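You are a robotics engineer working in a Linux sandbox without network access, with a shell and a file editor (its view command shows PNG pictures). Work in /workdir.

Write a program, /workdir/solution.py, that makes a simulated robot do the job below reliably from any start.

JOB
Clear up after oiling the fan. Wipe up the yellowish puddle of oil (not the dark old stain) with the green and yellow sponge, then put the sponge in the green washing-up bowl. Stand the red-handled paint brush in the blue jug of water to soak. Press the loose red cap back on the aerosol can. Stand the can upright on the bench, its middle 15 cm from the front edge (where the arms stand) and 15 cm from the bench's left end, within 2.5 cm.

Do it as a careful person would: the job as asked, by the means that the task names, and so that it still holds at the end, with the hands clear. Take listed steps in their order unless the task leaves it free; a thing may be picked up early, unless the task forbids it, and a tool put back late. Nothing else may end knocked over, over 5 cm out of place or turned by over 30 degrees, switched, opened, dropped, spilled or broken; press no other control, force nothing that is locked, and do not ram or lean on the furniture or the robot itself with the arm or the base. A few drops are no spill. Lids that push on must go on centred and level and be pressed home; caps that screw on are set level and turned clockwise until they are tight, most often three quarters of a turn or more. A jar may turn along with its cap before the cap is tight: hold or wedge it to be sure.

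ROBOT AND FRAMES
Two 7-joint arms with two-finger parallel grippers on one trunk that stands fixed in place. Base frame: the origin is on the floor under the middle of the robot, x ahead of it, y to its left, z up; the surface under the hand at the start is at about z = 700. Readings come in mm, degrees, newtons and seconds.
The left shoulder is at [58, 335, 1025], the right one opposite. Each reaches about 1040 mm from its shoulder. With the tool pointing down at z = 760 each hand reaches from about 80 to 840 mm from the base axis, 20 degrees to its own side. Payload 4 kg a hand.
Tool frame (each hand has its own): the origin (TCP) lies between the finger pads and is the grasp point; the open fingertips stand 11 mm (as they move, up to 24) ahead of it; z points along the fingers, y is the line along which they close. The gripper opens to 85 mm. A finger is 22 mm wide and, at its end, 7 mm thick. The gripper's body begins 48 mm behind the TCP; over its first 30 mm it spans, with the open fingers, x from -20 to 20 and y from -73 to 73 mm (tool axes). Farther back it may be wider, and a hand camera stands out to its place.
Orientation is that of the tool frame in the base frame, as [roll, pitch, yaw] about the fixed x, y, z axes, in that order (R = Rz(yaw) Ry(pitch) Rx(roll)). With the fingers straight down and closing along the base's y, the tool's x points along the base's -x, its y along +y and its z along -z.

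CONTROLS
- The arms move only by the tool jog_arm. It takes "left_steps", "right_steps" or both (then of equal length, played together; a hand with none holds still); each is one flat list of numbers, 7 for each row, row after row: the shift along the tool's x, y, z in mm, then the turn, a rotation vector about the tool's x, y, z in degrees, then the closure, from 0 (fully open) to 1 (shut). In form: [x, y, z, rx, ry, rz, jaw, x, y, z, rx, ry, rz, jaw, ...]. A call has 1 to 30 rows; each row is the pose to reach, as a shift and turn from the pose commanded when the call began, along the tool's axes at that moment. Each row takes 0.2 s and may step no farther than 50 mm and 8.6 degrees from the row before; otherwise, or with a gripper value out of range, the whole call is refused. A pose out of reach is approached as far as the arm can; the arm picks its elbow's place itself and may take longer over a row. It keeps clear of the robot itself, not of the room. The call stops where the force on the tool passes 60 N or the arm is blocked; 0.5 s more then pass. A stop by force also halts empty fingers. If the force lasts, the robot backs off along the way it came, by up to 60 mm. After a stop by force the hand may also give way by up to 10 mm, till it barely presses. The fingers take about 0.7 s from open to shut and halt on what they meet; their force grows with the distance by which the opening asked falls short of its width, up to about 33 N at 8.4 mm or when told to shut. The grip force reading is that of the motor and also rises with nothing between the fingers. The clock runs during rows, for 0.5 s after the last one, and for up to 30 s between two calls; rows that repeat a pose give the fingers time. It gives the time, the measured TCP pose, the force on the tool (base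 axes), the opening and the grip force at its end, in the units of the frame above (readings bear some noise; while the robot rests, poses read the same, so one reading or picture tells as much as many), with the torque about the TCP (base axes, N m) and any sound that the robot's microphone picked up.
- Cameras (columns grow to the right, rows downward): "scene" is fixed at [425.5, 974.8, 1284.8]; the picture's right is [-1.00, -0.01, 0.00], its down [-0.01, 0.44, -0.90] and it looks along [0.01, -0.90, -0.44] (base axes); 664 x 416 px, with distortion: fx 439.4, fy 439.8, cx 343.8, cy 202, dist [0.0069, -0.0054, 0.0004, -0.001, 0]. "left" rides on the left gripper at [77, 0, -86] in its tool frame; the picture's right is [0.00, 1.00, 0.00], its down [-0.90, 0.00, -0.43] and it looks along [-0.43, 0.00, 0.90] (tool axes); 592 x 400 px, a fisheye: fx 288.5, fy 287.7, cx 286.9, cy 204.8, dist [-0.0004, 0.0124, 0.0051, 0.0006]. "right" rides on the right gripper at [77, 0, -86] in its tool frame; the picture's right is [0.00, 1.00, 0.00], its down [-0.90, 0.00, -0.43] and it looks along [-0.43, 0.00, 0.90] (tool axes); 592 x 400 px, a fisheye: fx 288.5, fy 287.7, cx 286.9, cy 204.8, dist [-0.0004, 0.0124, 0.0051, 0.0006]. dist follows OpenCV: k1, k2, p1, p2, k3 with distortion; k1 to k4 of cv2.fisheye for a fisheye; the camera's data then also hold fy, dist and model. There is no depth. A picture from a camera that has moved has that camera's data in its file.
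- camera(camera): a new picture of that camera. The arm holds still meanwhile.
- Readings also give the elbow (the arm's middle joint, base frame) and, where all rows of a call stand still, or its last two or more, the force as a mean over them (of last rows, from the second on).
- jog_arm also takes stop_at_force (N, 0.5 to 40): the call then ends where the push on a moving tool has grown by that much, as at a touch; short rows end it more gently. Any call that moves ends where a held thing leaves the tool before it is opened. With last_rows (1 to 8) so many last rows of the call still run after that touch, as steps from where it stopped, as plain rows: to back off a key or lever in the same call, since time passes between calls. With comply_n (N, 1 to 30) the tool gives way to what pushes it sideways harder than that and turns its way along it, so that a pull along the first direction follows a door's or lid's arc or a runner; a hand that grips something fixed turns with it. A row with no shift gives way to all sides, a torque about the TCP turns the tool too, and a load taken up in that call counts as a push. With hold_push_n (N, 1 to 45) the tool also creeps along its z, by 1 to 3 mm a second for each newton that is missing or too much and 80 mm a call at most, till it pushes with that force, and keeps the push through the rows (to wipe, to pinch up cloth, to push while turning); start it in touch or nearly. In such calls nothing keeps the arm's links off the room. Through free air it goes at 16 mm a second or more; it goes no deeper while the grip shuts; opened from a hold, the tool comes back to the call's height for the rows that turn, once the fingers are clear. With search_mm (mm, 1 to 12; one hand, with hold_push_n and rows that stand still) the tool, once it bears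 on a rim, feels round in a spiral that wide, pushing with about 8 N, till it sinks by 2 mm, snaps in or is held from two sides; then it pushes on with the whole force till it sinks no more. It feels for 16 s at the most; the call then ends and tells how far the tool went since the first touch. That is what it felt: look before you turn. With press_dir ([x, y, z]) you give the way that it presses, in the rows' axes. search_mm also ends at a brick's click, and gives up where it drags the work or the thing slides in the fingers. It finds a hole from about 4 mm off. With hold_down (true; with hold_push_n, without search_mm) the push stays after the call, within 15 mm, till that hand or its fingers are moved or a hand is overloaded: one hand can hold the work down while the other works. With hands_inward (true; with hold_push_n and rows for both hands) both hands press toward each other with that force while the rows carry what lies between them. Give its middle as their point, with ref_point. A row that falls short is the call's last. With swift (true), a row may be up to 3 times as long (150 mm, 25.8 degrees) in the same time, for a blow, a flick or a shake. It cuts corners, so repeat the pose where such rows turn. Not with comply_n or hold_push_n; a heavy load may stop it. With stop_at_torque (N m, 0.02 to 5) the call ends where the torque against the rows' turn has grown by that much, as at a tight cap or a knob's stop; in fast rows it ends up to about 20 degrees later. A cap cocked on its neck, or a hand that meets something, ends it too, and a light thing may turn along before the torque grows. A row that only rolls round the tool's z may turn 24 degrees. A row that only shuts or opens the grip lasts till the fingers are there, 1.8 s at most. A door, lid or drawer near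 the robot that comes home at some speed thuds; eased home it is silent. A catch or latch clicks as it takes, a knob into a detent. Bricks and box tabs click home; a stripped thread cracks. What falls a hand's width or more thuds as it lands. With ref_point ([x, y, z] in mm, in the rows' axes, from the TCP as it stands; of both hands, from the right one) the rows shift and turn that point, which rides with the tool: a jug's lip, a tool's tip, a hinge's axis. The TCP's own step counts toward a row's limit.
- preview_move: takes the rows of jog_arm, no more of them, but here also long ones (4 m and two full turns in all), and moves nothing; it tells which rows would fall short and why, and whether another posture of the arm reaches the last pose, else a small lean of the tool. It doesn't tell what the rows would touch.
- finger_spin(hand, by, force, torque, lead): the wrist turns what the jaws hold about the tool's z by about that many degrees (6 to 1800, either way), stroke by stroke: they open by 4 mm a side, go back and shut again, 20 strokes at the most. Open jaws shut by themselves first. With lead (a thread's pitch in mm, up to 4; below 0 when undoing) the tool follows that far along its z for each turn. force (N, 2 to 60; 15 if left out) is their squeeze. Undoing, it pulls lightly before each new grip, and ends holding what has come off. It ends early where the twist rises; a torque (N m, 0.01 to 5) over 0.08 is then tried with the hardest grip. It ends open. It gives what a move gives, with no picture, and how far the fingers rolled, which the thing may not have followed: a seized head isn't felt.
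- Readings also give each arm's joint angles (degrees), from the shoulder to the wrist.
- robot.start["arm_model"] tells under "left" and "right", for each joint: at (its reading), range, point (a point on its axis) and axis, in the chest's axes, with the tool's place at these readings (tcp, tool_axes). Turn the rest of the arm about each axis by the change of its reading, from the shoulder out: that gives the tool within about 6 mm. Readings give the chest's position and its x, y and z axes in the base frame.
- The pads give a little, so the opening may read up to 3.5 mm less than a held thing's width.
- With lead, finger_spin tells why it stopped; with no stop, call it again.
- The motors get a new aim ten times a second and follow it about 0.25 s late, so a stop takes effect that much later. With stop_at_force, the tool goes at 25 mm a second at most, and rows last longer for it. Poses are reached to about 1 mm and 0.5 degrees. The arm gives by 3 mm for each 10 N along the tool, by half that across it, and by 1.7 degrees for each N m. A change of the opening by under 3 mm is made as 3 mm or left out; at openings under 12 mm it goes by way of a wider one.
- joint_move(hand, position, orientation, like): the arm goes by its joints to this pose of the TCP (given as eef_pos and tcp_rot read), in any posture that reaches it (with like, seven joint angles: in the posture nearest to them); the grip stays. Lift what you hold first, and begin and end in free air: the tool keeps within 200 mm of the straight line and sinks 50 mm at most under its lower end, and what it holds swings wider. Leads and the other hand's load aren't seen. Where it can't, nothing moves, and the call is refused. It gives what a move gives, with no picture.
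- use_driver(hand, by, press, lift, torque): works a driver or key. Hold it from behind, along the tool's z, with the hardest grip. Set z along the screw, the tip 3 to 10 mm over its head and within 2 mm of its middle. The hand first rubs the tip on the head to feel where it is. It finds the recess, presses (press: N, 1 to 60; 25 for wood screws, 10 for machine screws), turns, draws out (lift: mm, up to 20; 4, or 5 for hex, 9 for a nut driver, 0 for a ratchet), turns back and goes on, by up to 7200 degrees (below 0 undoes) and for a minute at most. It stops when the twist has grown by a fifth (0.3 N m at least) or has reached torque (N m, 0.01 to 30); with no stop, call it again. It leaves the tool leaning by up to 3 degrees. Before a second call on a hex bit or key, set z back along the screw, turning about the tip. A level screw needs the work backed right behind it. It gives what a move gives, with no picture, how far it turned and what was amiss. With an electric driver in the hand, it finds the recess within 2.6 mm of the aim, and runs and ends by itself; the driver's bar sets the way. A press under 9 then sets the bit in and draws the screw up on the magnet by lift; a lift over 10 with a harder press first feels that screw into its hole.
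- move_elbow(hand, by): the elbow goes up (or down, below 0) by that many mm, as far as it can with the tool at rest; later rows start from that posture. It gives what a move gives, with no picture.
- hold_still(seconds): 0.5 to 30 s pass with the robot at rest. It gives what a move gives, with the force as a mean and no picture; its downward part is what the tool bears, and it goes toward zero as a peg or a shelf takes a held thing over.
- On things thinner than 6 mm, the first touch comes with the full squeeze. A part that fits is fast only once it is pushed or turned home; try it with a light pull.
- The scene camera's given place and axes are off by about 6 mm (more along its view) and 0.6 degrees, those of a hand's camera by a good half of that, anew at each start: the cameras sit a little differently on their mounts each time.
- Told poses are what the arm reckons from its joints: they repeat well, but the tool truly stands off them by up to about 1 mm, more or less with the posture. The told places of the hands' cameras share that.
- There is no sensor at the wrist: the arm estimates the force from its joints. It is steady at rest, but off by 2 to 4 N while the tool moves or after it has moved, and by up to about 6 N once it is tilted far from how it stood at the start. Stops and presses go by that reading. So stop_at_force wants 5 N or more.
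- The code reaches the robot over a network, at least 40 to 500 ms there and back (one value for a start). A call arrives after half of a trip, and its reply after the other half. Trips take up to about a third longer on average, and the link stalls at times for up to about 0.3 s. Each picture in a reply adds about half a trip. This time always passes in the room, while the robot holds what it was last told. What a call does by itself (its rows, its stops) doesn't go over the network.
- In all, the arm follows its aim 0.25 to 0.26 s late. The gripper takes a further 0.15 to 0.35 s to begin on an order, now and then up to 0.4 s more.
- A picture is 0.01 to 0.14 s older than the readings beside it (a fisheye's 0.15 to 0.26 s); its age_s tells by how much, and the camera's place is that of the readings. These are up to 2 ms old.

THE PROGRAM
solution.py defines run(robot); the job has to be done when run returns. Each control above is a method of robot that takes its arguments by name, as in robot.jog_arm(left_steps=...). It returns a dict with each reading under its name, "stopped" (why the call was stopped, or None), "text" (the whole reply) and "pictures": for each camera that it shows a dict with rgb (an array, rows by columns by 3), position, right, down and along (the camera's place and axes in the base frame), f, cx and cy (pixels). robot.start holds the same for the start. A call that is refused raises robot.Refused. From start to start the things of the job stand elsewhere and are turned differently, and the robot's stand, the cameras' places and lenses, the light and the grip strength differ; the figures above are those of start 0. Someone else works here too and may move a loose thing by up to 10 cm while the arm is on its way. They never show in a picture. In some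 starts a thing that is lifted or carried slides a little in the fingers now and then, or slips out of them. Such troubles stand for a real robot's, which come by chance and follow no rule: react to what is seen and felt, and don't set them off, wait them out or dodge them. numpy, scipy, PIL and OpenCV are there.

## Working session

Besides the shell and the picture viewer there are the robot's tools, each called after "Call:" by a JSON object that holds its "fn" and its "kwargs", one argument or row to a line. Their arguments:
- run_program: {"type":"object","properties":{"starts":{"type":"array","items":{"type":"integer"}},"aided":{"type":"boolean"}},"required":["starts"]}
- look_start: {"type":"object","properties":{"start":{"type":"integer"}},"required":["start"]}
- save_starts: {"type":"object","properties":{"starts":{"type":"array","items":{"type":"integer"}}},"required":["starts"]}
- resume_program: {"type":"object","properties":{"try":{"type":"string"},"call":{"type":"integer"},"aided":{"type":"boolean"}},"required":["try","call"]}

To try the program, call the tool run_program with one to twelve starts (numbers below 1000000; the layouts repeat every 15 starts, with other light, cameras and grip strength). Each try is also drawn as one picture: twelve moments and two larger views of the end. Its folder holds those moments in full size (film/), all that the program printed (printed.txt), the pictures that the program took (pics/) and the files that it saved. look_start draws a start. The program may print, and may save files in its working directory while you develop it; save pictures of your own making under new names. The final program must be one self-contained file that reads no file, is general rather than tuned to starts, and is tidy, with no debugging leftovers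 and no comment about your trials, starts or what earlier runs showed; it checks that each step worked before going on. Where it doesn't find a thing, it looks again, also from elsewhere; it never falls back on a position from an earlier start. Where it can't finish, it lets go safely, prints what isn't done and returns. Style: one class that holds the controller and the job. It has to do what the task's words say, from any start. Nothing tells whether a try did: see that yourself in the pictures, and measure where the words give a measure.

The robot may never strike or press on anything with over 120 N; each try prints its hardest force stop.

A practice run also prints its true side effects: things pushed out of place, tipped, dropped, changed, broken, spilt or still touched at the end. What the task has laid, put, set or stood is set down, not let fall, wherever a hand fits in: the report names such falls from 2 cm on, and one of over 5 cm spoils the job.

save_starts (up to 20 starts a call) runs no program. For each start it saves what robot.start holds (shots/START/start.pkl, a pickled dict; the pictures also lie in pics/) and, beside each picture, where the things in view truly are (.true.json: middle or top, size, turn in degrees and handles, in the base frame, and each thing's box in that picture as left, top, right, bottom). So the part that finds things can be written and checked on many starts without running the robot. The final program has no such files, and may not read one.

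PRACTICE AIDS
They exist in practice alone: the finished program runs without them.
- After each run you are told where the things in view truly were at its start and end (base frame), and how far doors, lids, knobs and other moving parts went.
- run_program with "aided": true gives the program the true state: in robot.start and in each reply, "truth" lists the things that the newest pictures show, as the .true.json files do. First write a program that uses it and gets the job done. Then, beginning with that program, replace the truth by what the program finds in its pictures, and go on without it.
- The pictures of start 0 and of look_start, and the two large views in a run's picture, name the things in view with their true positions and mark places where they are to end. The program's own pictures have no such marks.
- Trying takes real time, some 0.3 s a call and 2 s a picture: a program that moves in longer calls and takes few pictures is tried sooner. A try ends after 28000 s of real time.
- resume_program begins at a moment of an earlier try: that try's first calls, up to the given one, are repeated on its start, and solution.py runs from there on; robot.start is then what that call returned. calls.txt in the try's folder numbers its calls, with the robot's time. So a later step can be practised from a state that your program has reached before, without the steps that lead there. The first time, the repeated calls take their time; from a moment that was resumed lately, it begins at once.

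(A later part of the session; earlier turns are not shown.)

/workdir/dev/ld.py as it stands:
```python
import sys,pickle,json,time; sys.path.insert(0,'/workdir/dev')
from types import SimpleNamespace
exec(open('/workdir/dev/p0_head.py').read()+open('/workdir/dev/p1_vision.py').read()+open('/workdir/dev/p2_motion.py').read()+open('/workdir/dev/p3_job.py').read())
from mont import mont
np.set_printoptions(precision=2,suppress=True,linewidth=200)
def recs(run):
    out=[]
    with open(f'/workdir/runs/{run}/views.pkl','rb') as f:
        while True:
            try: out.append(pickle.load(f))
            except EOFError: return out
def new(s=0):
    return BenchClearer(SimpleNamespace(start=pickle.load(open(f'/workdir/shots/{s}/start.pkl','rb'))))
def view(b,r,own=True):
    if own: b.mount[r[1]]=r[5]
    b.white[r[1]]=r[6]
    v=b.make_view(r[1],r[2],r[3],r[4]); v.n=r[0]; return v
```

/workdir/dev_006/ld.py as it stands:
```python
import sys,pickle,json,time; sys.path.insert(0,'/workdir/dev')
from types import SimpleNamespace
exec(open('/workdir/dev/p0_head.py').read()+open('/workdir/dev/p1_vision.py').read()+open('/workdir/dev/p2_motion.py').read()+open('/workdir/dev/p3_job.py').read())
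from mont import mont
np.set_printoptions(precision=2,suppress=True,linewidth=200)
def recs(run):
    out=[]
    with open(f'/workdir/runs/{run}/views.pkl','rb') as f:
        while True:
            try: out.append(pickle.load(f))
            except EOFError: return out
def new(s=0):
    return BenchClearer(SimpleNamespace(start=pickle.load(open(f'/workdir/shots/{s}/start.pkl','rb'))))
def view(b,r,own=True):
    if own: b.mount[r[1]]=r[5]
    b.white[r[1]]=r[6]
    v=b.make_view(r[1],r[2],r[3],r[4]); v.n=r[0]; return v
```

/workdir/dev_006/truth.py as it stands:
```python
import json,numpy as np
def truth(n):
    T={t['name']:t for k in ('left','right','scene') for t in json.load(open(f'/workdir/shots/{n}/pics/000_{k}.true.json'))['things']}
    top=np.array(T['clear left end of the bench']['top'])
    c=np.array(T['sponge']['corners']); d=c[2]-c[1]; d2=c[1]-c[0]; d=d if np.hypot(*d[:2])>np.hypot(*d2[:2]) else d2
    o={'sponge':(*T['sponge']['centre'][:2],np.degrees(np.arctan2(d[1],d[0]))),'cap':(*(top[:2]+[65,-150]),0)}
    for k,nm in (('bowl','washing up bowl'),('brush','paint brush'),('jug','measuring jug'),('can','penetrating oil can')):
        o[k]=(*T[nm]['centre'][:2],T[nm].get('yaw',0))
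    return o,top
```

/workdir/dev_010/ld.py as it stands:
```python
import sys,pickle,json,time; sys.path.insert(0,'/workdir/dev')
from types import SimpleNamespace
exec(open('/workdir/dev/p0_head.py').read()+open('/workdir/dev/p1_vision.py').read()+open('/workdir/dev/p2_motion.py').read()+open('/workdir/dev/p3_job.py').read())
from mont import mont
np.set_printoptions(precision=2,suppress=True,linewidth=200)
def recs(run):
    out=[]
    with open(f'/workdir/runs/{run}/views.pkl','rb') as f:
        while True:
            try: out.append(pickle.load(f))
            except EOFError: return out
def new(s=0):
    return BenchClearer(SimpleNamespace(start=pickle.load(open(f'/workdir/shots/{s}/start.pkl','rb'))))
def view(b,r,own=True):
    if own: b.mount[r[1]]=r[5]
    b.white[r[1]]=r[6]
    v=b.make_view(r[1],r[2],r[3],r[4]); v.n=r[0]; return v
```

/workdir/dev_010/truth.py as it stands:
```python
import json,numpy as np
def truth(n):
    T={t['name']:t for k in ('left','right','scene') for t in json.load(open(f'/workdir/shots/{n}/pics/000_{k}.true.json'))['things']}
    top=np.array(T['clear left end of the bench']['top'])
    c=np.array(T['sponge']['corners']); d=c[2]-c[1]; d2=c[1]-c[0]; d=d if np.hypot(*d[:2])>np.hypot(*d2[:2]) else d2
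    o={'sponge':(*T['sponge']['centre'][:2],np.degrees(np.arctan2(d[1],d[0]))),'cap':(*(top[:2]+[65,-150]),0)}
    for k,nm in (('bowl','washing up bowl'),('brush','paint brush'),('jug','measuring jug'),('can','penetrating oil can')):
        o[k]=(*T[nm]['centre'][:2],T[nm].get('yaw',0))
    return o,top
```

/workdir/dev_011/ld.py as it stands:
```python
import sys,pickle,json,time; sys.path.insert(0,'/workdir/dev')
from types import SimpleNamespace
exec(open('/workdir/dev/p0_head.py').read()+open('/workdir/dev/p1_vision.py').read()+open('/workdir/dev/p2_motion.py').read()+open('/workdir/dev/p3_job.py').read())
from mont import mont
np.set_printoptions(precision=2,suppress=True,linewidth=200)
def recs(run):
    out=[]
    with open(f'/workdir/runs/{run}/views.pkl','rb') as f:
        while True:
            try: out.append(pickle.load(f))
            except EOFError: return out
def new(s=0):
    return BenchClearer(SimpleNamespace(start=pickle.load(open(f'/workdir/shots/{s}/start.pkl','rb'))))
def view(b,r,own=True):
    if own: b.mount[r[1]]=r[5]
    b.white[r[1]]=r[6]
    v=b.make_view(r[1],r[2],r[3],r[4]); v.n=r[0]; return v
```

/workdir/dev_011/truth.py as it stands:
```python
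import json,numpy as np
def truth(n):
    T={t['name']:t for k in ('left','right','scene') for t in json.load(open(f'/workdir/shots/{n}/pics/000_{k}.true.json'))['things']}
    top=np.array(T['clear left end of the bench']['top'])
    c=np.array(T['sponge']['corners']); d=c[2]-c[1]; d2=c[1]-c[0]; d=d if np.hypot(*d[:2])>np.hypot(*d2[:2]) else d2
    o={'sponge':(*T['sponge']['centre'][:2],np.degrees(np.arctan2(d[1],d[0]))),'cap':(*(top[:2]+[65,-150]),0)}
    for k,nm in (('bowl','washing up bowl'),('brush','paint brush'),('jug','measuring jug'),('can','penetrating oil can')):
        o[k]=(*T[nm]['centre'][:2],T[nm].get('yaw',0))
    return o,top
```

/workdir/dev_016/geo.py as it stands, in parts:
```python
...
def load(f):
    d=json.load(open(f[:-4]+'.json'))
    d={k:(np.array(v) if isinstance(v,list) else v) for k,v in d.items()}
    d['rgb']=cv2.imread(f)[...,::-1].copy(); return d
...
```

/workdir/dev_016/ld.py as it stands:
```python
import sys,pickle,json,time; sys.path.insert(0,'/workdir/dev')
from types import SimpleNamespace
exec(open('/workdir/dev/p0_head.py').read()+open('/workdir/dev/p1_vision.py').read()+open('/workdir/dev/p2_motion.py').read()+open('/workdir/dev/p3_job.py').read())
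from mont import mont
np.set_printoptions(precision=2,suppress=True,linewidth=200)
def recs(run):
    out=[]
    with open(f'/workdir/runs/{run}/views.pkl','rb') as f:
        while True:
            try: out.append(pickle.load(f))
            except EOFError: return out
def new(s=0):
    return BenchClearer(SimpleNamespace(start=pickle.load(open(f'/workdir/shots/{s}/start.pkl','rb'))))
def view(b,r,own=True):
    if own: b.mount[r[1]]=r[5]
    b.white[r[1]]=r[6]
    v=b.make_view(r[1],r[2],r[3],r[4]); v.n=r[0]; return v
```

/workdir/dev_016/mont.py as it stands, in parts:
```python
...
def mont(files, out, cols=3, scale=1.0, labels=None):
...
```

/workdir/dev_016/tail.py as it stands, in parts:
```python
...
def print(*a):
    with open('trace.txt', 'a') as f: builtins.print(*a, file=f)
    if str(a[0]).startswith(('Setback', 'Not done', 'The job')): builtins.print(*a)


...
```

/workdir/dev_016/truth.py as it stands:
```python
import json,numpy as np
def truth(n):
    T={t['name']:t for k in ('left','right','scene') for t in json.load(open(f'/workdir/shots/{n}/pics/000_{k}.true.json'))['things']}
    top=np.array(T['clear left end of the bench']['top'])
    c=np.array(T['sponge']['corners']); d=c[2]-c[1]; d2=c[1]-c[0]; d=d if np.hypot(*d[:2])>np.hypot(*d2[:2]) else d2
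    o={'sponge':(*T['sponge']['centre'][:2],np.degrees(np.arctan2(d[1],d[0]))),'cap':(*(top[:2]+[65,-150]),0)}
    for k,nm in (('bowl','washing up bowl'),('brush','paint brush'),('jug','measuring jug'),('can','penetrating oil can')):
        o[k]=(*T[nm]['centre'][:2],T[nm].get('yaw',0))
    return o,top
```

Call:
{"fn": "run_program", "kwargs": {
  "starts": [136,137,138,139,140,141,142,143,144,145,146,147]
}}

```text
start 136: the program ran to its end; ended at 336 s after 180 calls; force stops 0; side effects: none; picture: runs/017_start136/film.png
truly, at the start (base frame, mm): sponge middle [747.0, -282.0, 716.0]; washing up bowl middle [871.0, 189.0, 775.0], turned 102.0 degrees; paint brush middle [648.0, -246.0, 708.0], turned -140.0 degrees; measuring jug middle [386.0, -356.0, 772.0], turned 25.0 degrees; penetrating oil can middle [489.0, -152.0, 781.0], turned 167.0 degrees; clear left end of the bench top [525.0, 80.0, 700.0], turned -90.0 degrees
truly, at the end (base frame, mm): sponge middle [868.0, 189.0, 720.0]; washing up bowl middle [871.0, 189.0, 775.0], turned 102.0 degrees; paint brush middle [380.0, -381.0, 802.0], turned 109.0 degrees; measuring jug middle [386.0, -356.0, 772.0], turned 25.0 degrees; penetrating oil can middle [422.0, 201.0, 781.0], turned 166.0 degrees; clear left end of the bench top [525.0, 80.0, 700.0], turned -90.0 degrees; lid middle [422.0, 201.0, 853.0], turned -98.0 degrees; fourth rim clip of the small front guard middle [747.0, -473.0, 779.0], turned to 70.0 degrees (shut 0.0, open 70.0); black sling bag middle [631.0, -746.0, 722.0]; fifth rim clip of the small front guard middle [755.0, -704.0, 779.0], turned to 70.0 degrees (shut 0.0, open 70.0)
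truly, parts that move: fourth rim clip of the small front guard turns from 0 (shut) to 70 (open) degrees: 70 at the start, 70 to 70 on the way, 70 at the end; fifth rim clip of the small front guard turns from 0 (shut) to 70 (open) degrees: 70 at the start, 70 to 70 on the way, 70 at the end; third rim clip of the small front guard turns from 0 (shut) to 70 (open) degrees: 70 at the start, 70 to 70 on the way, 70 at the end
The job is done.

start 137: the program ran to its end; ended at 358 s after 177 calls; force stops 0; side effects: none; picture: runs/017_start137/film.png
truly, at the start (base frame, mm): sponge middle [574.0, -256.0, 716.0]; washing up bowl middle [753.0, 234.0, 775.0], turned -167.0 degrees; paint brush middle [679.0, -153.0, 708.0], turned 173.0 degrees; measuring jug middle [381.0, -378.0, 772.0], turned 161.0 degrees; penetrating oil can middle [410.0, -80.0, 781.0], turned -19.0 degrees; clear left end of the bench top [475.0, 130.0, 700.0], turned -90.0 degrees; lid middle [540.0, -20.0, 723.0], turned -90.0 degrees
truly, at the end (base frame, mm): sponge middle [728.0, 222.0, 720.0]; washing up bowl middle [753.0, 234.0, 775.0], turned -167.0 degrees; paint brush middle [406.0, -401.0, 801.0], turned 118.0 degrees; measuring jug middle [381.0, -378.0, 772.0], turned 161.0 degrees; penetrating oil can middle [370.0, 249.0, 781.0], turned -17.0 degrees; clear left end of the bench top [475.0, 130.0, 700.0], turned -90.0 degrees; lid middle [370.0, 249.0, 853.0], turned -94.0 degrees; fourth rim clip of the small front guard middle [697.0, -423.0, 779.0], turned to 70.0 degrees (shut 0.0, open 70.0); fifth rim clip of the small front guard middle [705.0, -654.0, 779.0], turned to 70.0 degrees (shut 0.0, open 70.0); black sling bag middle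 [581.0, -696.0, 722.0]
truly, parts that move: fourth rim clip of the small front guard turns from 0 (shut) to 70 (open) degrees: 70 at the start, 70 to 70 on the way, 70 at the end; fifth rim clip of the small front guard turns from 0 (shut) to 70 (open) degrees: 70 at the start, 70 to 70 on the way, 70 at the end; third rim clip of the small front guard turns from 0 (shut) to 70 (open) degrees: 70 at the start, 70 to 70 on the way, 70 at the end
The job is done.

start 138: the program ran to its end; ended at 340 s after 191 calls; force stops 0; side effects: none; picture: runs/017_start138/film.png
truly, at the start (base frame, mm): sponge middle [859.0, -4.0, 716.0]; washing up bowl middle [778.0, 207.0, 775.0], turned 1.0 degrees; paint brush middle [691.0, -125.0, 708.0], turned 157.0 degrees; measuring jug middle [360.0, -498.0, 772.0], turned 77.0 degrees; penetrating oil can middle [430.0, -38.0, 781.0], turned -165.0 degrees; clear left end of the bench top [475.0, 180.0, 700.0], turned -90.0 degrees
truly, at the end (base frame, mm): washing up bowl middle [778.0, 207.0, 775.0], turned 1.0 degrees; paint brush middle [352.0, -535.0, 799.0], turned 74.0 degrees; measuring jug middle [360.0, -498.0, 772.0], turned 77.0 degrees; penetrating oil can middle [370.0, 302.0, 781.0], turned -165.0 degrees; clear left end of the bench top [475.0, 180.0, 700.0], turned -90.0 degrees; lid middle [370.0, 302.0, 853.0], turned -95.0 degrees; fifth rim clip of the small front guard middle [705.0, -604.0, 779.0], turned to 70.0 degrees (shut 0.0, open 70.0); black sling bag middle [581.0, -646.0, 722.0]; fourth rim clip of the small front guard middle [697.0, -373.0, 779.0], turned to 70.0 degrees (shut 0.0, open 70.0)
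truly, parts that move: fifth rim clip of the small front guard turns from 0 (shut) to 70 (open) degrees: 70 at the start, 70 to 70 on the way, 70 at the end; fourth rim clip of the small front guard turns from 0 (shut) to 70 (open) degrees: 70 at the start, 70 to 70 on the way, 70 at the end; third rim clip of the small front guard turns from 0 (shut) to 70 (open) degrees: 70 at the start, 70 to 70 on the way, 70 at the end; spray bottle trigger turns from 0 (shut) to 20 (open) degrees: -0 at the start, -0 to -0 on the way, -0 at the end; left leg of the lap table turns from 0 (shut) to 97 (open) degrees: -0 at the start, -0 to -0 on the way, -0 at the end
The job is done.

start 139: the program ran to its end; ended at 384 s after 206 calls; force stops 0; side effects: none; picture: runs/017_start139/film.png
truly, at the start (base frame, mm): sponge middle [638.0, -92.0, 716.0]; washing up bowl middle [833.0, 305.0, 775.0], turned 9.0 degrees; paint brush middle [660.0, -180.0, 708.0], turned 5.0 degrees; measuring jug middle [522.0, -334.0, 772.0], turned -170.0 degrees; penetrating oil can middle [405.0, -55.0, 781.0], turned 131.0 degrees; clear left end of the bench top [525.0, 180.0, 700.0], turned -90.0 degrees; lid middle [590.0, 30.0, 723.0], turned -90.0 degrees
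truly, at the end (base frame, mm): sponge middle [834.0, 307.0, 720.0]; washing up bowl middle [833.0, 305.0, 775.0], turned 9.0 degrees; paint brush middle [546.0, -314.0, 801.0], turned -119.0 degrees; measuring jug middle [522.0, -334.0, 772.0], turned -170.0 degrees; penetrating oil can middle [420.0, 302.0, 781.0], turned 133.0 degrees; clear left end of the bench top [525.0, 180.0, 700.0], turned -90.0 degrees; lid middle [420.0, 302.0, 853.0], turned -80.0 degrees; black sling bag middle [631.0, -646.0, 722.0]; fifth rim clip of the small front guard middle [755.0, -604.0, 779.0], turned to 70.0 degrees (shut 0.0, open 70.0); fourth rim clip of the small front guard middle [747.0, -373.0, 779.0], turned to 70.0 degrees (shut 0.0, open 70.0)
truly, parts that move: fifth rim clip of the small front guard turns from 0 (shut) to 70 (open) degrees: 70 at the start, 70 to 70 on the way, 70 at the end; fourth rim clip of the small front guard turns from 0 (shut) to 70 (open) degrees: 70 at the start, 70 to 70 on the way, 70 at the end; third rim clip of the small front guard turns from 0 (shut) to 70 (open) degrees: 70 at the start, 70 to 70 on the way, 70 at the end; left leg of the lap table turns from 0 (shut) to 97 (open) degrees: -0 at the start, -0 to -0 on the way, -0 at the end; first rim clip of the small front guard turns from 0 (shut) to 70 (open) degrees: 70 at the start, 70 to 70 on the way, 70 at the end
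Setback: the brush slipped out of the right hand
The job is done.

start 140: the program ran to its end; ended at 332 s after 169 calls; force stops 0; side effects: none; picture: runs/017_start140/film.png
truly, at the start (base frame, mm): sponge middle [612.0, -194.0, 716.0]; washing up bowl middle [863.0, 53.0, 775.0], turned 94.0 degrees; paint brush middle [660.0, -280.0, 708.0], turned 5.0 degrees; measuring jug middle [340.0, -377.0, 772.0], turned 105.0 degrees; penetrating oil can middle [450.0, -170.0, 781.0], turned -90.0 degrees; clear left end of the bench top [525.0, 80.0, 700.0], turned -90.0 degrees
truly, at the end (base frame, mm): washing up bowl middle [863.0, 53.0, 775.0], turned 94.0 degrees; paint brush middle [347.0, -371.0, 801.0], turned -100.0 degrees; measuring jug middle [340.0, -377.0, 772.0], turned 105.0 degrees; penetrating oil can middle [423.0, 201.0, 781.0], turned -90.0 degrees; clear left end of the bench top [525.0, 80.0, 700.0], turned -90.0 degrees; lid middle [423.0, 201.0, 853.0], turned -80.0 degrees; fourth rim clip of the small front guard middle [747.0, -473.0, 779.0], turned to 70.0 degrees (shut 0.0, open 70.0); black sling bag middle [631.0, -746.0, 722.0]; fifth rim clip of the small front guard middle [755.0, -704.0, 779.0], turned to 70.0 degrees (shut 0.0, open 70.0)
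truly, parts that move: fourth rim clip of the small front guard turns from 0 (shut) to 70 (open) degrees: 70 at the start, 70 to 70 on the way, 70 at the end; fifth rim clip of the small front guard turns from 0 (shut) to 70 (open) degrees: 70 at the start, 70 to 70 on the way, 70 at the end; third rim clip of the small front guard turns from 0 (shut) to 70 (open) degrees: 70 at the start, 70 to 70 on the way, 70 at the end
The job is done.

start 141: the program ran to its end; ended at 343 s after 183 calls; force stops 0; side effects: none; picture: runs/017_start141/film.png
truly, at the start (base frame, mm): sponge middle [830.0, -247.0, 716.0]; washing up bowl middle [728.0, 248.0, 775.0], turned -174.0 degrees; paint brush middle [672.0, -191.0, 708.0], turned -165.0 degrees; measuring jug middle [361.0, -380.0, 772.0], turned 123.0 degrees; penetrating oil can middle [301.0, -94.0, 781.0], turned -112.0 degrees; clear left end of the bench top [475.0, 130.0, 700.0], turned -90.0 degrees; fourth rim clip of the small front guard middle [697.0, -423.0, 779.0], turned to 70.0 degrees (shut 0.0, open 70.0); lid middle [540.0, -20.0, 723.0], turned -90.0 degrees
truly, at the end (base frame, mm): sponge middle [725.0, 249.0, 720.0]; washing up bowl middle [728.0, 248.0, 775.0], turned -174.0 degrees; paint brush middle [368.0, -413.0, 802.0], turned 86.0 degrees; measuring jug middle [361.0, -380.0, 772.0], turned 123.0 degrees; penetrating oil can middle [370.0, 249.0, 781.0], turned -112.0 degrees; clear left end of the bench top [475.0, 130.0, 700.0], turned -90.0 degrees; lid middle [370.0, 249.0, 853.0], turned -74.0 degrees; fourth rim clip of the small front guard middle [697.0, -423.0, 779.0], turned to 70.0 degrees (shut 0.0, open 70.0); fifth rim clip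 of the small front guard middle [705.0, -654.0, 779.0], turned to 70.0 degrees (shut 0.0, open 70.0); black sling bag middle [581.0, -696.0, 722.0]
truly, parts that move: fourth rim clip of the small front guard turns from 0 (shut) to 70 (open) degrees: 70 at the start, 70 to 70 on the way, 70 at the end; fifth rim clip of the small front guard turns from 0 (shut) to 70 (open) degrees: 70 at the start, 70 to 70 on the way, 70 at the end; third rim clip of the small front guard turns from 0 (shut) to 70 (open) degrees: 70 at the start, 70 to 70 on the way, 70 at the end
The job is done.

start 142: the program ran to its end; ended at 331 s after 196 calls; force stops 0; side effects: none; picture: runs/017_start142/film.png
truly, at the start (base frame, mm): sponge middle [771.0, 49.0, 716.0]; washing up bowl middle [840.0, 309.0, 775.0], turned 94.0 degrees; paint brush middle [652.0, -80.0, 708.0], turned 170.0 degrees; measuring jug middle [432.0, -217.0, 772.0], turned 106.0 degrees; penetrating oil can middle [433.0, 162.0, 781.0], turned -172.0 degrees; clear left end of the bench top [475.0, 180.0, 700.0], turned -90.0 degrees; lid middle [540.0, 30.0, 723.0], turned -90.0 degrees
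truly, at the end (base frame, mm): washing up bowl middle [840.0, 309.0, 775.0], turned 94.0 degrees; paint brush middle [439.0, -210.0, 802.0], turned -99.0 degrees; measuring jug middle [432.0, -217.0, 772.0], turned 106.0 degrees; penetrating oil can middle [370.0, 302.0, 781.0], turned -174.0 degrees; clear left end of the bench top [475.0, 180.0, 700.0], turned -90.0 degrees; lid middle [370.0, 302.0, 853.0], turned -40.0 degrees; fifth rim clip of the small front guard middle [705.0, -604.0, 779.0], turned to 70.0 degrees (shut 0.0, open 70.0); black sling bag middle [581.0, -646.0, 722.0]; fourth rim clip of the small front guard middle [697.0, -373.0, 779.0], turned to 70.0 degrees (shut 0.0, open 70.0)
truly, parts that move: fifth rim clip of the small front guard turns from 0 (shut) to 70 (open) degrees: 70 at the start, 70 to 70 on the way, 70 at the end; fourth rim clip of the small front guard turns from 0 (shut) to 70 (open) degrees: 70 at the start, 70 to 70 on the way, 70 at the end; third rim clip of the small front guard turns from 0 (shut) to 70 (open) degrees: 70 at the start, 70 to 70 on the way, 70 at the end; spray bottle trigger turns from 0 (shut) to 20 (open) degrees: -0 at the start, -0 to -0 on the way, -0 at the end
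The job is done.

start 143: the program ran to its end; ended at 501 s after 248 calls; force stops 0; side effects: none; picture: runs/017_start143/film.png
truly, at the start (base frame, mm): sponge middle [899.0, 47.0, 716.0]; washing up bowl middle [859.0, 274.0, 775.0], turned 86.0 degrees; paint brush middle [574.0, -136.0, 708.0], turned 88.0 degrees; measuring jug middle [343.0, -323.0, 772.0], turned -110.0 degrees; penetrating oil can middle [353.0, -46.0, 781.0], turned 26.0 degrees; clear left end of the bench top [525.0, 180.0, 700.0], turned -90.0 degrees; lid middle [590.0, 30.0, 723.0], turned -90.0 degrees
truly, at the end (base frame, mm): washing up bowl middle [859.0, 274.0, 775.0], turned 86.0 degrees; paint brush middle [356.0, -328.0, 800.0], turned 111.0 degrees; measuring jug middle [343.0, -323.0, 772.0], turned -110.0 degrees; penetrating oil can middle [421.0, 302.0, 781.0], turned 24.0 degrees; clear left end of the bench top [525.0, 180.0, 700.0], turned -90.0 degrees; lid middle [421.0, 302.0, 853.0], turned 56.0 degrees; black sling bag middle [631.0, -646.0, 722.0]; fifth rim clip of the small front guard middle [755.0, -604.0, 779.0], turned to 70.0 degrees (shut 0.0, open 70.0); fourth rim clip of the small front guard middle [747.0, -373.0, 779.0], turned to 70.0 degrees (shut 0.0, open 70.0)
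truly, parts that move: fifth rim clip of the small front guard turns from 0 (shut) to 70 (open) degrees: 70 at the start, 70 to 70 on the way, 70 at the end; fourth rim clip of the small front guard turns from 0 (shut) to 70 (open) degrees: 70 at the start, 70 to 70 on the way, 70 at the end; third rim clip of the small front guard turns from 0 (shut) to 70 (open) degrees: 70 at the start, 70 to 70 on the way, 70 at the end; spray bottle trigger turns from 0 (shut) to 20 (open) degrees: -0 at the start, -0 to -0 on the way, -0 at the end
Setback: the cap doesn't find its seat
The job is done.

start 144: the program ran to its end; ended at 340 s after 194 calls; force stops 0; side effects: none; picture: runs/017_start144/film.png
truly, at the start (base frame, mm): sponge middle [922.0, -172.0, 716.0]; washing up bowl middle [785.0, 82.0, 775.0], turned -84.0 degrees; paint brush middle [501.0, -186.0, 708.0], turned 81.0 degrees; measuring jug middle [289.0, -357.0, 772.0], turned -88.0 degrees; penetrating oil can middle [287.0, -99.0, 781.0], turned 137.0 degrees; clear left end of the bench top [475.0, 130.0, 700.0], turned -90.0 degrees; lid middle [540.0, -20.0, 723.0], turned -90.0 degrees
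truly, at the end (base frame, mm): sponge middle [779.0, 82.0, 720.0]; washing up bowl middle [785.0, 82.0, 775.0], turned -84.0 degrees; paint brush middle [282.0, -362.0, 801.0], turned 81.0 degrees; measuring jug middle [288.0, -357.0, 772.0], turned -88.0 degrees; penetrating oil can middle [374.0, 250.0, 781.0], turned 137.0 degrees; clear left end of the bench top [475.0, 130.0, 700.0], turned -90.0 degrees; lid middle [374.0, 250.0, 853.0], turned -101.0 degrees; fourth rim clip of the small front guard middle [697.0, -423.0, 779.0], turned to 70.0 degrees (shut 0.0, open 70.0); fifth rim clip of the small front guard middle [705.0, -654.0, 779.0], turned to 70.0 degrees (shut 0.0, open 70.0); black sling bag middle [581.0, -696.0, 722.0]
truly, parts that move: fourth rim clip of the small front guard turns from 0 (shut) to 70 (open) degrees: 70 at the start, 70 to 70 on the way, 70 at the end; fifth rim clip of the small front guard turns from 0 (shut) to 70 (open) degrees: 70 at the start, 70 to 70 on the way, 70 at the end; third rim clip of the small front guard turns from 0 (shut) to 70 (open) degrees: 70 at the start, 70 to 70 on the way, 70 at the end; spray bottle trigger turns from 0 (shut) to 20 (open) degrees: -0 at the start, -0 to -0 on the way, -0 at the end
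The job is done.

start 145: the program ran to its end; ended at 351 s after 192 calls; force stops 0; side effects: none; picture: runs/017_start145/film.png
truly, at the start (base frame, mm): sponge middle [784.0, -280.0, 716.0]; washing up bowl middle [747.0, 237.0, 775.0], turned 2.0 degrees; paint brush middle [600.0, -178.0, 708.0], turned 122.0 degrees; measuring jug middle [356.0, -484.0, 772.0], turned 30.0 degrees; penetrating oil can middle [435.0, -107.0, 781.0], turned -51.0 degrees; clear left end of the bench top [475.0, 130.0, 700.0], turned -90.0 degrees; lid middle [540.0, -20.0, 723.0], turned -90.0 degrees
truly, at the end (base frame, mm): sponge middle [747.0, 240.0, 720.0]; washing up bowl middle [747.0, 237.0, 775.0], turned 2.0 degrees; paint brush middle [339.0, -511.0, 801.0], turned 80.0 degrees; measuring jug middle [356.0, -484.0, 772.0], turned 30.0 degrees; penetrating oil can middle [374.0, 253.0, 781.0], turned -48.0 degrees; clear left end of the bench top [475.0, 130.0, 700.0], turned -90.0 degrees; lid middle [374.0, 253.0, 853.0], turned -79.0 degrees; fourth rim clip of the small front guard middle [697.0, -423.0, 779.0], turned to 70.0 degrees (shut 0.0, open 70.0); fifth rim clip of the small front guard middle [705.0, -654.0, 779.0], turned to 70.0 degrees (shut 0.0, open 70.0); black sling bag middle [581.0, -696.0, 722.0]
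truly, parts that move: fourth rim clip of the small front guard turns from 0 (shut) to 70 (open) degrees: 70 at the start, 70 to 70 on the way, 70 at the end; fifth rim clip of the small front guard turns from 0 (shut) to 70 (open) degrees: 70 at the start, 70 to 70 on the way, 70 at the end; third rim clip of the small front guard turns from 0 (shut) to 70 (open) degrees: 70 at the start, 70 to 70 on the way, 70 at the end; second rim clip of the small front guard turns from 0 (shut) to 70 (open) degrees: 70 at the start, 70 to 70 on the way, 70 at the end
The job is done.

start 146: the program ran to its end; ended at 345 s after 186 calls; force stops 0; side effects: none; picture: runs/017_start146/film.png
truly, at the start (base frame, mm): sponge middle [554.0, 110.0, 716.0]; washing up bowl middle [740.0, 223.0, 775.0], turned -3.0 degrees; paint brush middle [682.0, -174.0, 708.0], turned -2.0 degrees; measuring jug middle [336.0, -301.0, 772.0], turned -94.0 degrees; penetrating oil can middle [283.0, -116.0, 781.0], turned -159.0 degrees; clear left end of the bench top [475.0, 130.0, 700.0], turned -90.0 degrees; lid middle [540.0, -20.0, 723.0], turned -90.0 degrees
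truly, at the end (base frame, mm): sponge middle [714.0, 224.0, 720.0]; washing up bowl middle [740.0, 223.0, 775.0], turned -3.0 degrees; paint brush middle [322.0, -272.0, 802.0], turned -43.0 degrees; measuring jug middle [336.0, -301.0, 772.0], turned -94.0 degrees; penetrating oil can middle [373.0, 249.0, 781.0], turned -160.0 degrees; clear left end of the bench top [475.0, 130.0, 700.0], turned -90.0 degrees; lid middle [373.0, 249.0, 853.0], turned -47.0 degrees; fourth rim clip of the small front guard middle [697.0, -423.0, 779.0], turned to 70.0 degrees (shut 0.0, open 70.0); fifth rim clip of the small front guard middle [705.0, -654.0, 779.0], turned to 70.0 degrees (shut 0.0, open 70.0); black sling bag middle [581.0, -696.0, 722.0]
truly, parts that move: fourth rim clip of the small front guard turns from 0 (shut) to 70 (open) degrees: 70 at the start, 70 to 70 on the way, 70 at the end; fifth rim clip of the small front guard turns from 0 (shut) to 70 (open) degrees: 70 at the start, 70 to 70 on the way, 70 at the end; third rim clip of the small front guard turns from 0 (shut) to 70 (open) degrees: 70 at the start, 70 to 70 on the way, 70 at the end
The job is done.

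start 147: the program ran to its end; ended at 353 s after 181 calls; force stops 0; side effects: none; picture: runs/017_start147/film.png
truly, at the start (base frame, mm): sponge middle [671.0, -285.0, 716.0]; washing up bowl middle [821.0, 126.0, 775.0], turned -180.0 degrees; paint brush middle [679.0, -172.0, 708.0], turned 0.0 degrees; measuring jug middle [507.0, -355.0, 772.0], turned 21.0 degrees; penetrating oil can middle [349.0, -111.0, 781.0], turned 46.0 degrees; clear left end of the bench top [475.0, 130.0, 700.0], turned -90.0 degrees; lid middle [540.0, -20.0, 723.0], turned -90.0 degrees; fourth rim clip of the small front guard middle [697.0, -423.0, 779.0], turned to 70.0 degrees (shut 0.0, open 70.0)
truly, at the end (base frame, mm): washing up bowl middle [821.0, 126.0, 775.0], turned -180.0 degrees; paint brush middle [504.0, -344.0, 801.0], turned -127.0 degrees; measuring jug middle [507.0, -355.0, 772.0], turned 21.0 degrees; penetrating oil can middle [373.0, 249.0, 781.0], turned 47.0 degrees; clear left end of the bench top [475.0, 130.0, 700.0], turned -90.0 degrees; lid middle [373.0, 249.0, 853.0], turned -126.0 degrees; fourth rim clip of the small front guard middle [697.0, -423.0, 779.0], turned to 70.0 degrees (shut 0.0, open 70.0); fifth rim clip of the small front guard middle [705.0, -654.0, 779.0], turned to 70.0 degrees (shut 0.0, open 70.0); black sling bag middle [581.0, -696.0, 722.0]
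truly, parts that move: fourth rim clip of the small front guard turns from 0 (shut) to 70 (open) degrees: 70 at the start, 70 to 70 on the way, 70 at the end; fifth rim clip of the small front guard turns from 0 (shut) to 70 (open) degrees: 70 at the start, 70 to 70 on the way, 70 at the end; third rim clip of the small front guard turns from 0 (shut) to 70 (open) degrees: 70 at the start, 70 to 70 on the way, 70 at the end; first rim clip of the small front guard turns from 0 (shut) to 70 (open) degrees: 70 at the start, 70 to 70 on the way, 70 at the end; left leg of the lap table turns from 0 (shut) to 97 (open) degrees: -0 at the start, -0 to -0 on the way, -0 at the end
The job is done.
```

```bash
cd /workdir; python3 dev/verify.py 017; ls runs/017_start143; sed -n '150,250p' runs/017_start143/calls.txt | cut -c1-150 | head -100
```

```text
calls.txt
film
film.png
pics
printed.txt
solution.py
150 331.3 s preview_move
151 335.9 s jog_arm
152 336.4 s camera
153 338.3 s jog_arm
154 338.7 s camera
155 340.3 s jog_arm
156 343.4 s jog_arm
157 345.6 s jog_arm
158 346.9 s jog_arm
159 348.6 s jog_arm
160 348.9 s preview_move
161 350.9 s jog_arm
162 355.0 s jog_arm
163 355.3 s camera
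164 356.5 s preview_move
165 358.0 s jog_arm
166 358.4 s camera
167 359.1 s preview_move
168 360.3 s jog_arm
169 360.7 s camera
170 364.1 s jog_arm
171 367.8 s jog_arm
172 369.2 s jog_arm
173 372.3 s preview_move
174 373.7 s jog_arm
175 376.3 s jog_arm
176 378.4 s jog_arm
177 378.7 s camera
178 380.2 s jog_arm
179 383.7 s jog_arm
180 385.8 s jog_arm
181 387.6 s jog_arm
182 389.3 s jog_arm
183 389.7 s preview_move
184 391.8 s jog_arm
185 392.2 s camera
186 393.0 s preview_move
187 395.2 s jog_arm
188 395.5 s camera
189 396.3 s camera
190 397.1 s preview_move
191 400.9 s jog_arm
192 401.3 s camera
193 402.3 s preview_move
194 405.3 s jog_arm
195 405.7 s camera
196 407.6 s jog_arm
197 408.0 s camera
198 409.5 s jog_arm
199 412.7 s jog_arm
200 414.7 s jog_arm
201 416.0 s jog_arm
202 417.6 s jog_arm
203 417.9 s preview_move
204 420.6 s jog_arm
205 424.8 s jog_arm
206 425.2 s camera
207 426.2 s preview_move
208 427.9 s jog_arm
209 428.2 s camera
210 428.9 s preview_move
211 430.1 s jog_arm
212 430.5 s camera
213 433.9 s jog_arm
214 437.8 s jog_arm
215 439.5 s jog_arm
216 442.0 s jog_arm
217 443.7 s jog_arm
218 444.1 s preview_move
219 445.6 s jog_arm
220 445.9 s camera
221 449.2 s jog_arm
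222 450.6 s jog_arm
223 454.1 s jog_arm
224 456.2 s jog_arm
225 457.5 s jog_arm
226 459.9 s jog_arm
227 460.4 s preview_move
228 461.7 s jog_arm
229 462.0 s camera
230 463.5 s jog_arm
231 463.9 s camera
232 465.4 s jog_arm
233 468.5 s jog_arm
234 470.7 s jog_arm
235 472.5 s jog_arm
236 472.9 s preview_move
237 477.4 s jog_arm
238 481.9 s jog_arm
239 482.3 s camera
240 485.0 s jog_arm
241 487.2 s jog_arm
242 489.1 s jog_arm
243 489.5 s preview_move
244 490.9 s jog_arm
245 491.3 s camera
246 491.9 s preview_move
247 493.7 s jog_arm
248 501.2 s joint_move
```

View /tmp/m.png

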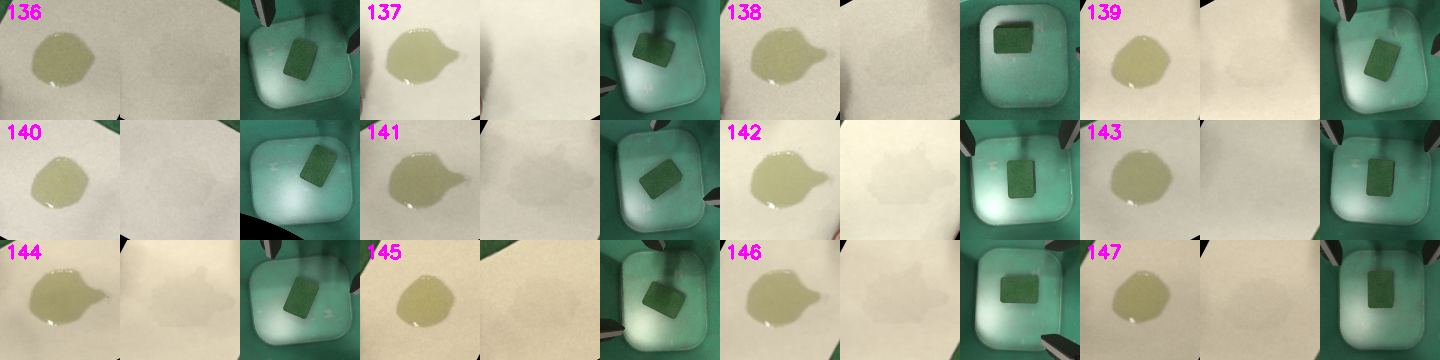

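View /workdir/runs/017_start143/film.png

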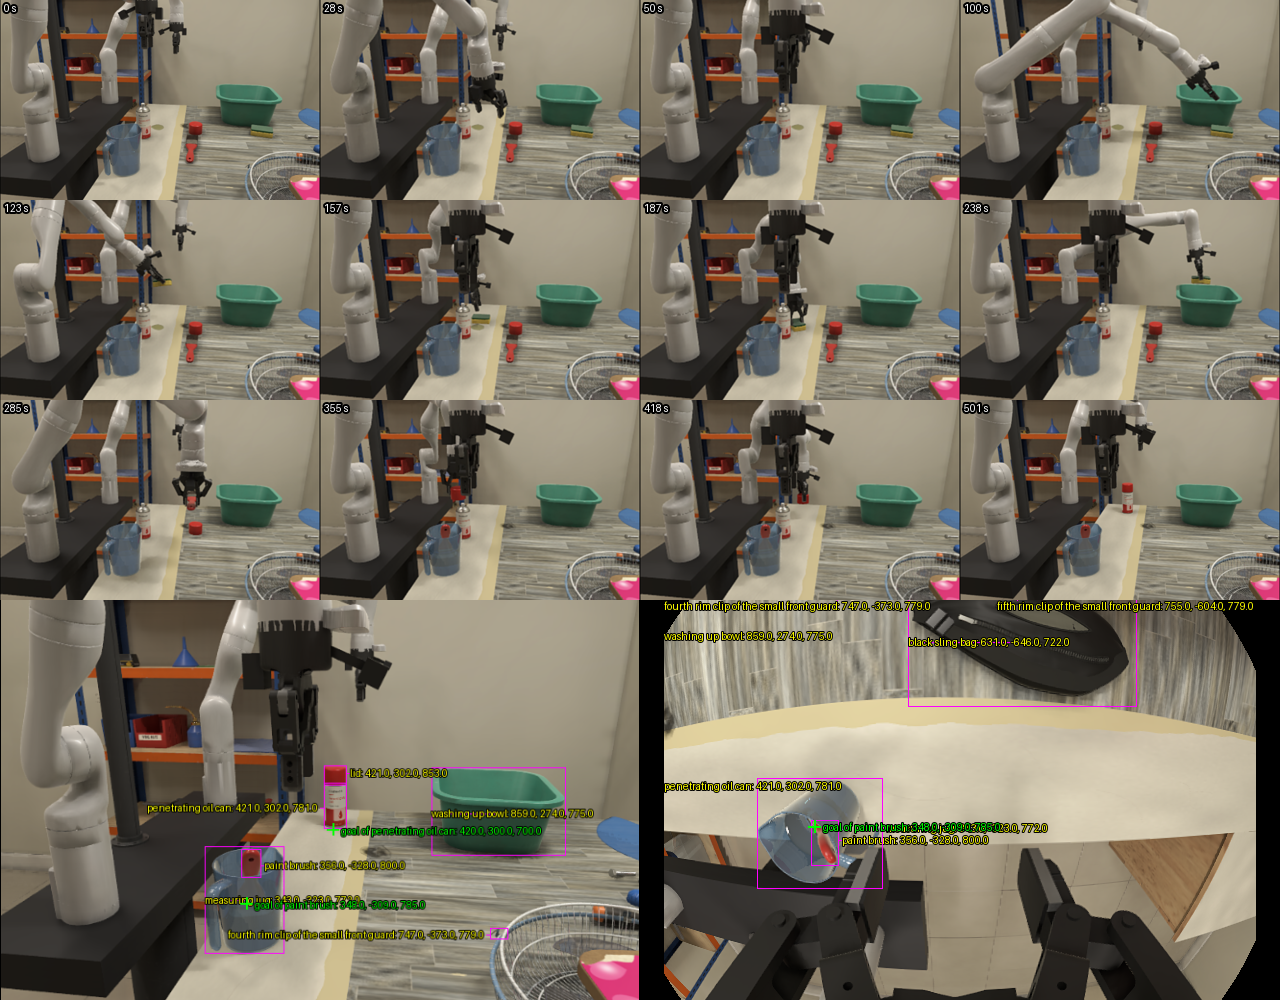

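```bash
cd /workdir; cat dev/pv.py; ls runs/017_start143/pics | grep png | tr '\n' ' '; echo; ls runs/017_start139/pics | grep png | tr '\n' ' '; grep camera runs/017_start143/calls.txt | cut -d' ' -f1 | tr '\n' ' '; echo; grep camera runs/017_start139/calls.txt | cut -d' ' -f1 | tr '\n' ' '
```

```text
# pv.py cols scale run:n,n,n ...  -> /tmp/m.png  (pictures by call number, with things drawn if n ends with +)
import sys; sys.path.insert(0,'/workdir/dev')
from ld import *
ims=[];lab=[]
for a in sys.argv[3:]:
    run,ns=a.split(':'); R={r[0]:r for r in recs(run)}; b=new(0)
    for n in ns.split(','):
        r=R[int(n.rstrip('+'))]; im=np.ascontiguousarray(r[2]['rgb'][...,::-1])
        if n.endswith('+'):
            v=view(b,r); T=dict(r[7])
            if r[8]: T[r[8][0]]=r[3]@r[8][1]
            for name,f in T.items():
                for part in SHAPES[name]:
                    px=b.project(v,b.carry(f,b.outline(part))).astype(np.int32)
                    cv2.polylines(im,[cv2.convexHull(px)],True,(255,0,255),1)
        ims.append(im); lab.append(run.split('start')[1]+':'+n)
mont(ims,'/tmp/m.png',int(sys.argv[1]),float(sys.argv[2]),lab)
000_left.png 000_right.png 000_scene.png 001_left.png 002_right.png 010_right.png 015_right.png 020_right.png 028_left.png 031_left.png 035_left.png 042_right.png 044_right.png 057_right.png 060_right.png 073_left.png 075_left.png 085_left.png 090_left.png 101_left.png 104_left.png 114_left.png 115_left.png 118_left.png 123_left.png 131_left.png 132_left.png 135_left.png 142_right.png 144_right.png 150_right.png 155_right.png 159_right.png 168_right.png 171_right.png 172_right.png 176_right.png 183_left.png 185_left.png 195_left.png 198_left.png 201_left.png 210_left.png 218_left.png 222_left.png 223_left.png 226_left.png 229_left.png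 231_left.png 241_left.png 244_left.png 247_left.png 256_left.png 265_left.png 267_left.png 276_left.png 283_left.png 
000_left.png 000_right.png 000_scene.png 001_left.png 002_right.png 010_right.png 015_right.png 020_right.png 028_left.png 031_left.png 035_left.png 039_left.png 042_left.png 053_left.png 057_left.png 067_left.png 068_left.png 072_left.png 077_left.png 080_left.png 088_left.png 089_left.png 093_left.png 102_right.png 104_right.png 113_right.png 116_right.png 118_right.png 128_right.png 132_right.png 133_right.png 136_right.png 139_right.png 142_right.png 148_right.png 153_right.png 159_right.png 168_right.png 171_right.png 172_right.png 175_right.png 182_left.png 184_left.png 194_left.png 197_left.png 206_left.png 216_left.png 218_left.png 227_left.png 230_left.png 237_left.png 1 2 7 11 15 21 24 27 31 33 43 46 56 58 66 70 79 82 90 91 94 98 105 106 109 115 117 123 127 131 139 142 143 146 152 154 163 166 169 177 185 188 189 192 195 197 206 209 212 220 229 231 239 245 
1 2 7 11 15 21 24 27 30 32 41 44 52 53 56 60 63 70 71 74 81 83 91 94 96 105 108 109 112 115 117 123 127 132 140 143 144 147 153 155 164 167 175 184 186 194 197 203 
```

```bash
cd /workdir; python3 - <<'E'
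import sys; sys.path.insert(0,'dev')
from ld import *
fs=[('017_start143',x) for x in '185_left 195_left 198_left 201_left 210_left 244_left 247_left 256_left'.split()]+[('017_start139',x) for x in '104_right 113_right 116_right 118_right 128_right 132_right 133_right 136_right'.split()]
ims=[cv2.imread(f'runs/{r}/pics/{n}.png') for r,n in fs]
mont(ims,'/tmp/m.png',4,0.62,[r[-3:]+':'+n for r,n in fs])
for r,n in fs: print(n,np.round(json.load(open(f'runs/{r}/pics/{n}.json'))['position'],1))
E
```

```text
185_left [664.2  38.  902.9]
195_left [ 351.9  -47.7 1025.4]
198_left [ 350.9   25.8 1005.4]
201_left [ 351.9   28.7 1012.3]
210_left [409.9 265.4 870.1]
244_left [ 350.9   27.3 1005.8]
247_left [ 350.5   28.4 1012.7]
256_left [ 350.9  -51.5 1027. ]
104_right [ 506.2 -193.3  897.7]
113_right [ 506.7 -192.8  995.7]
116_right [ 567.  -246.1 1006.1]
118_right [ 569.1 -245.8  907.4]
128_right [ 557.7 -246.8 1046.2]
132_right [ 555.6 -479.3 1079.4]
133_right [ 555.5 -479.5 1079.5]
136_right [ 452.9 -375.6 1080.5]
```

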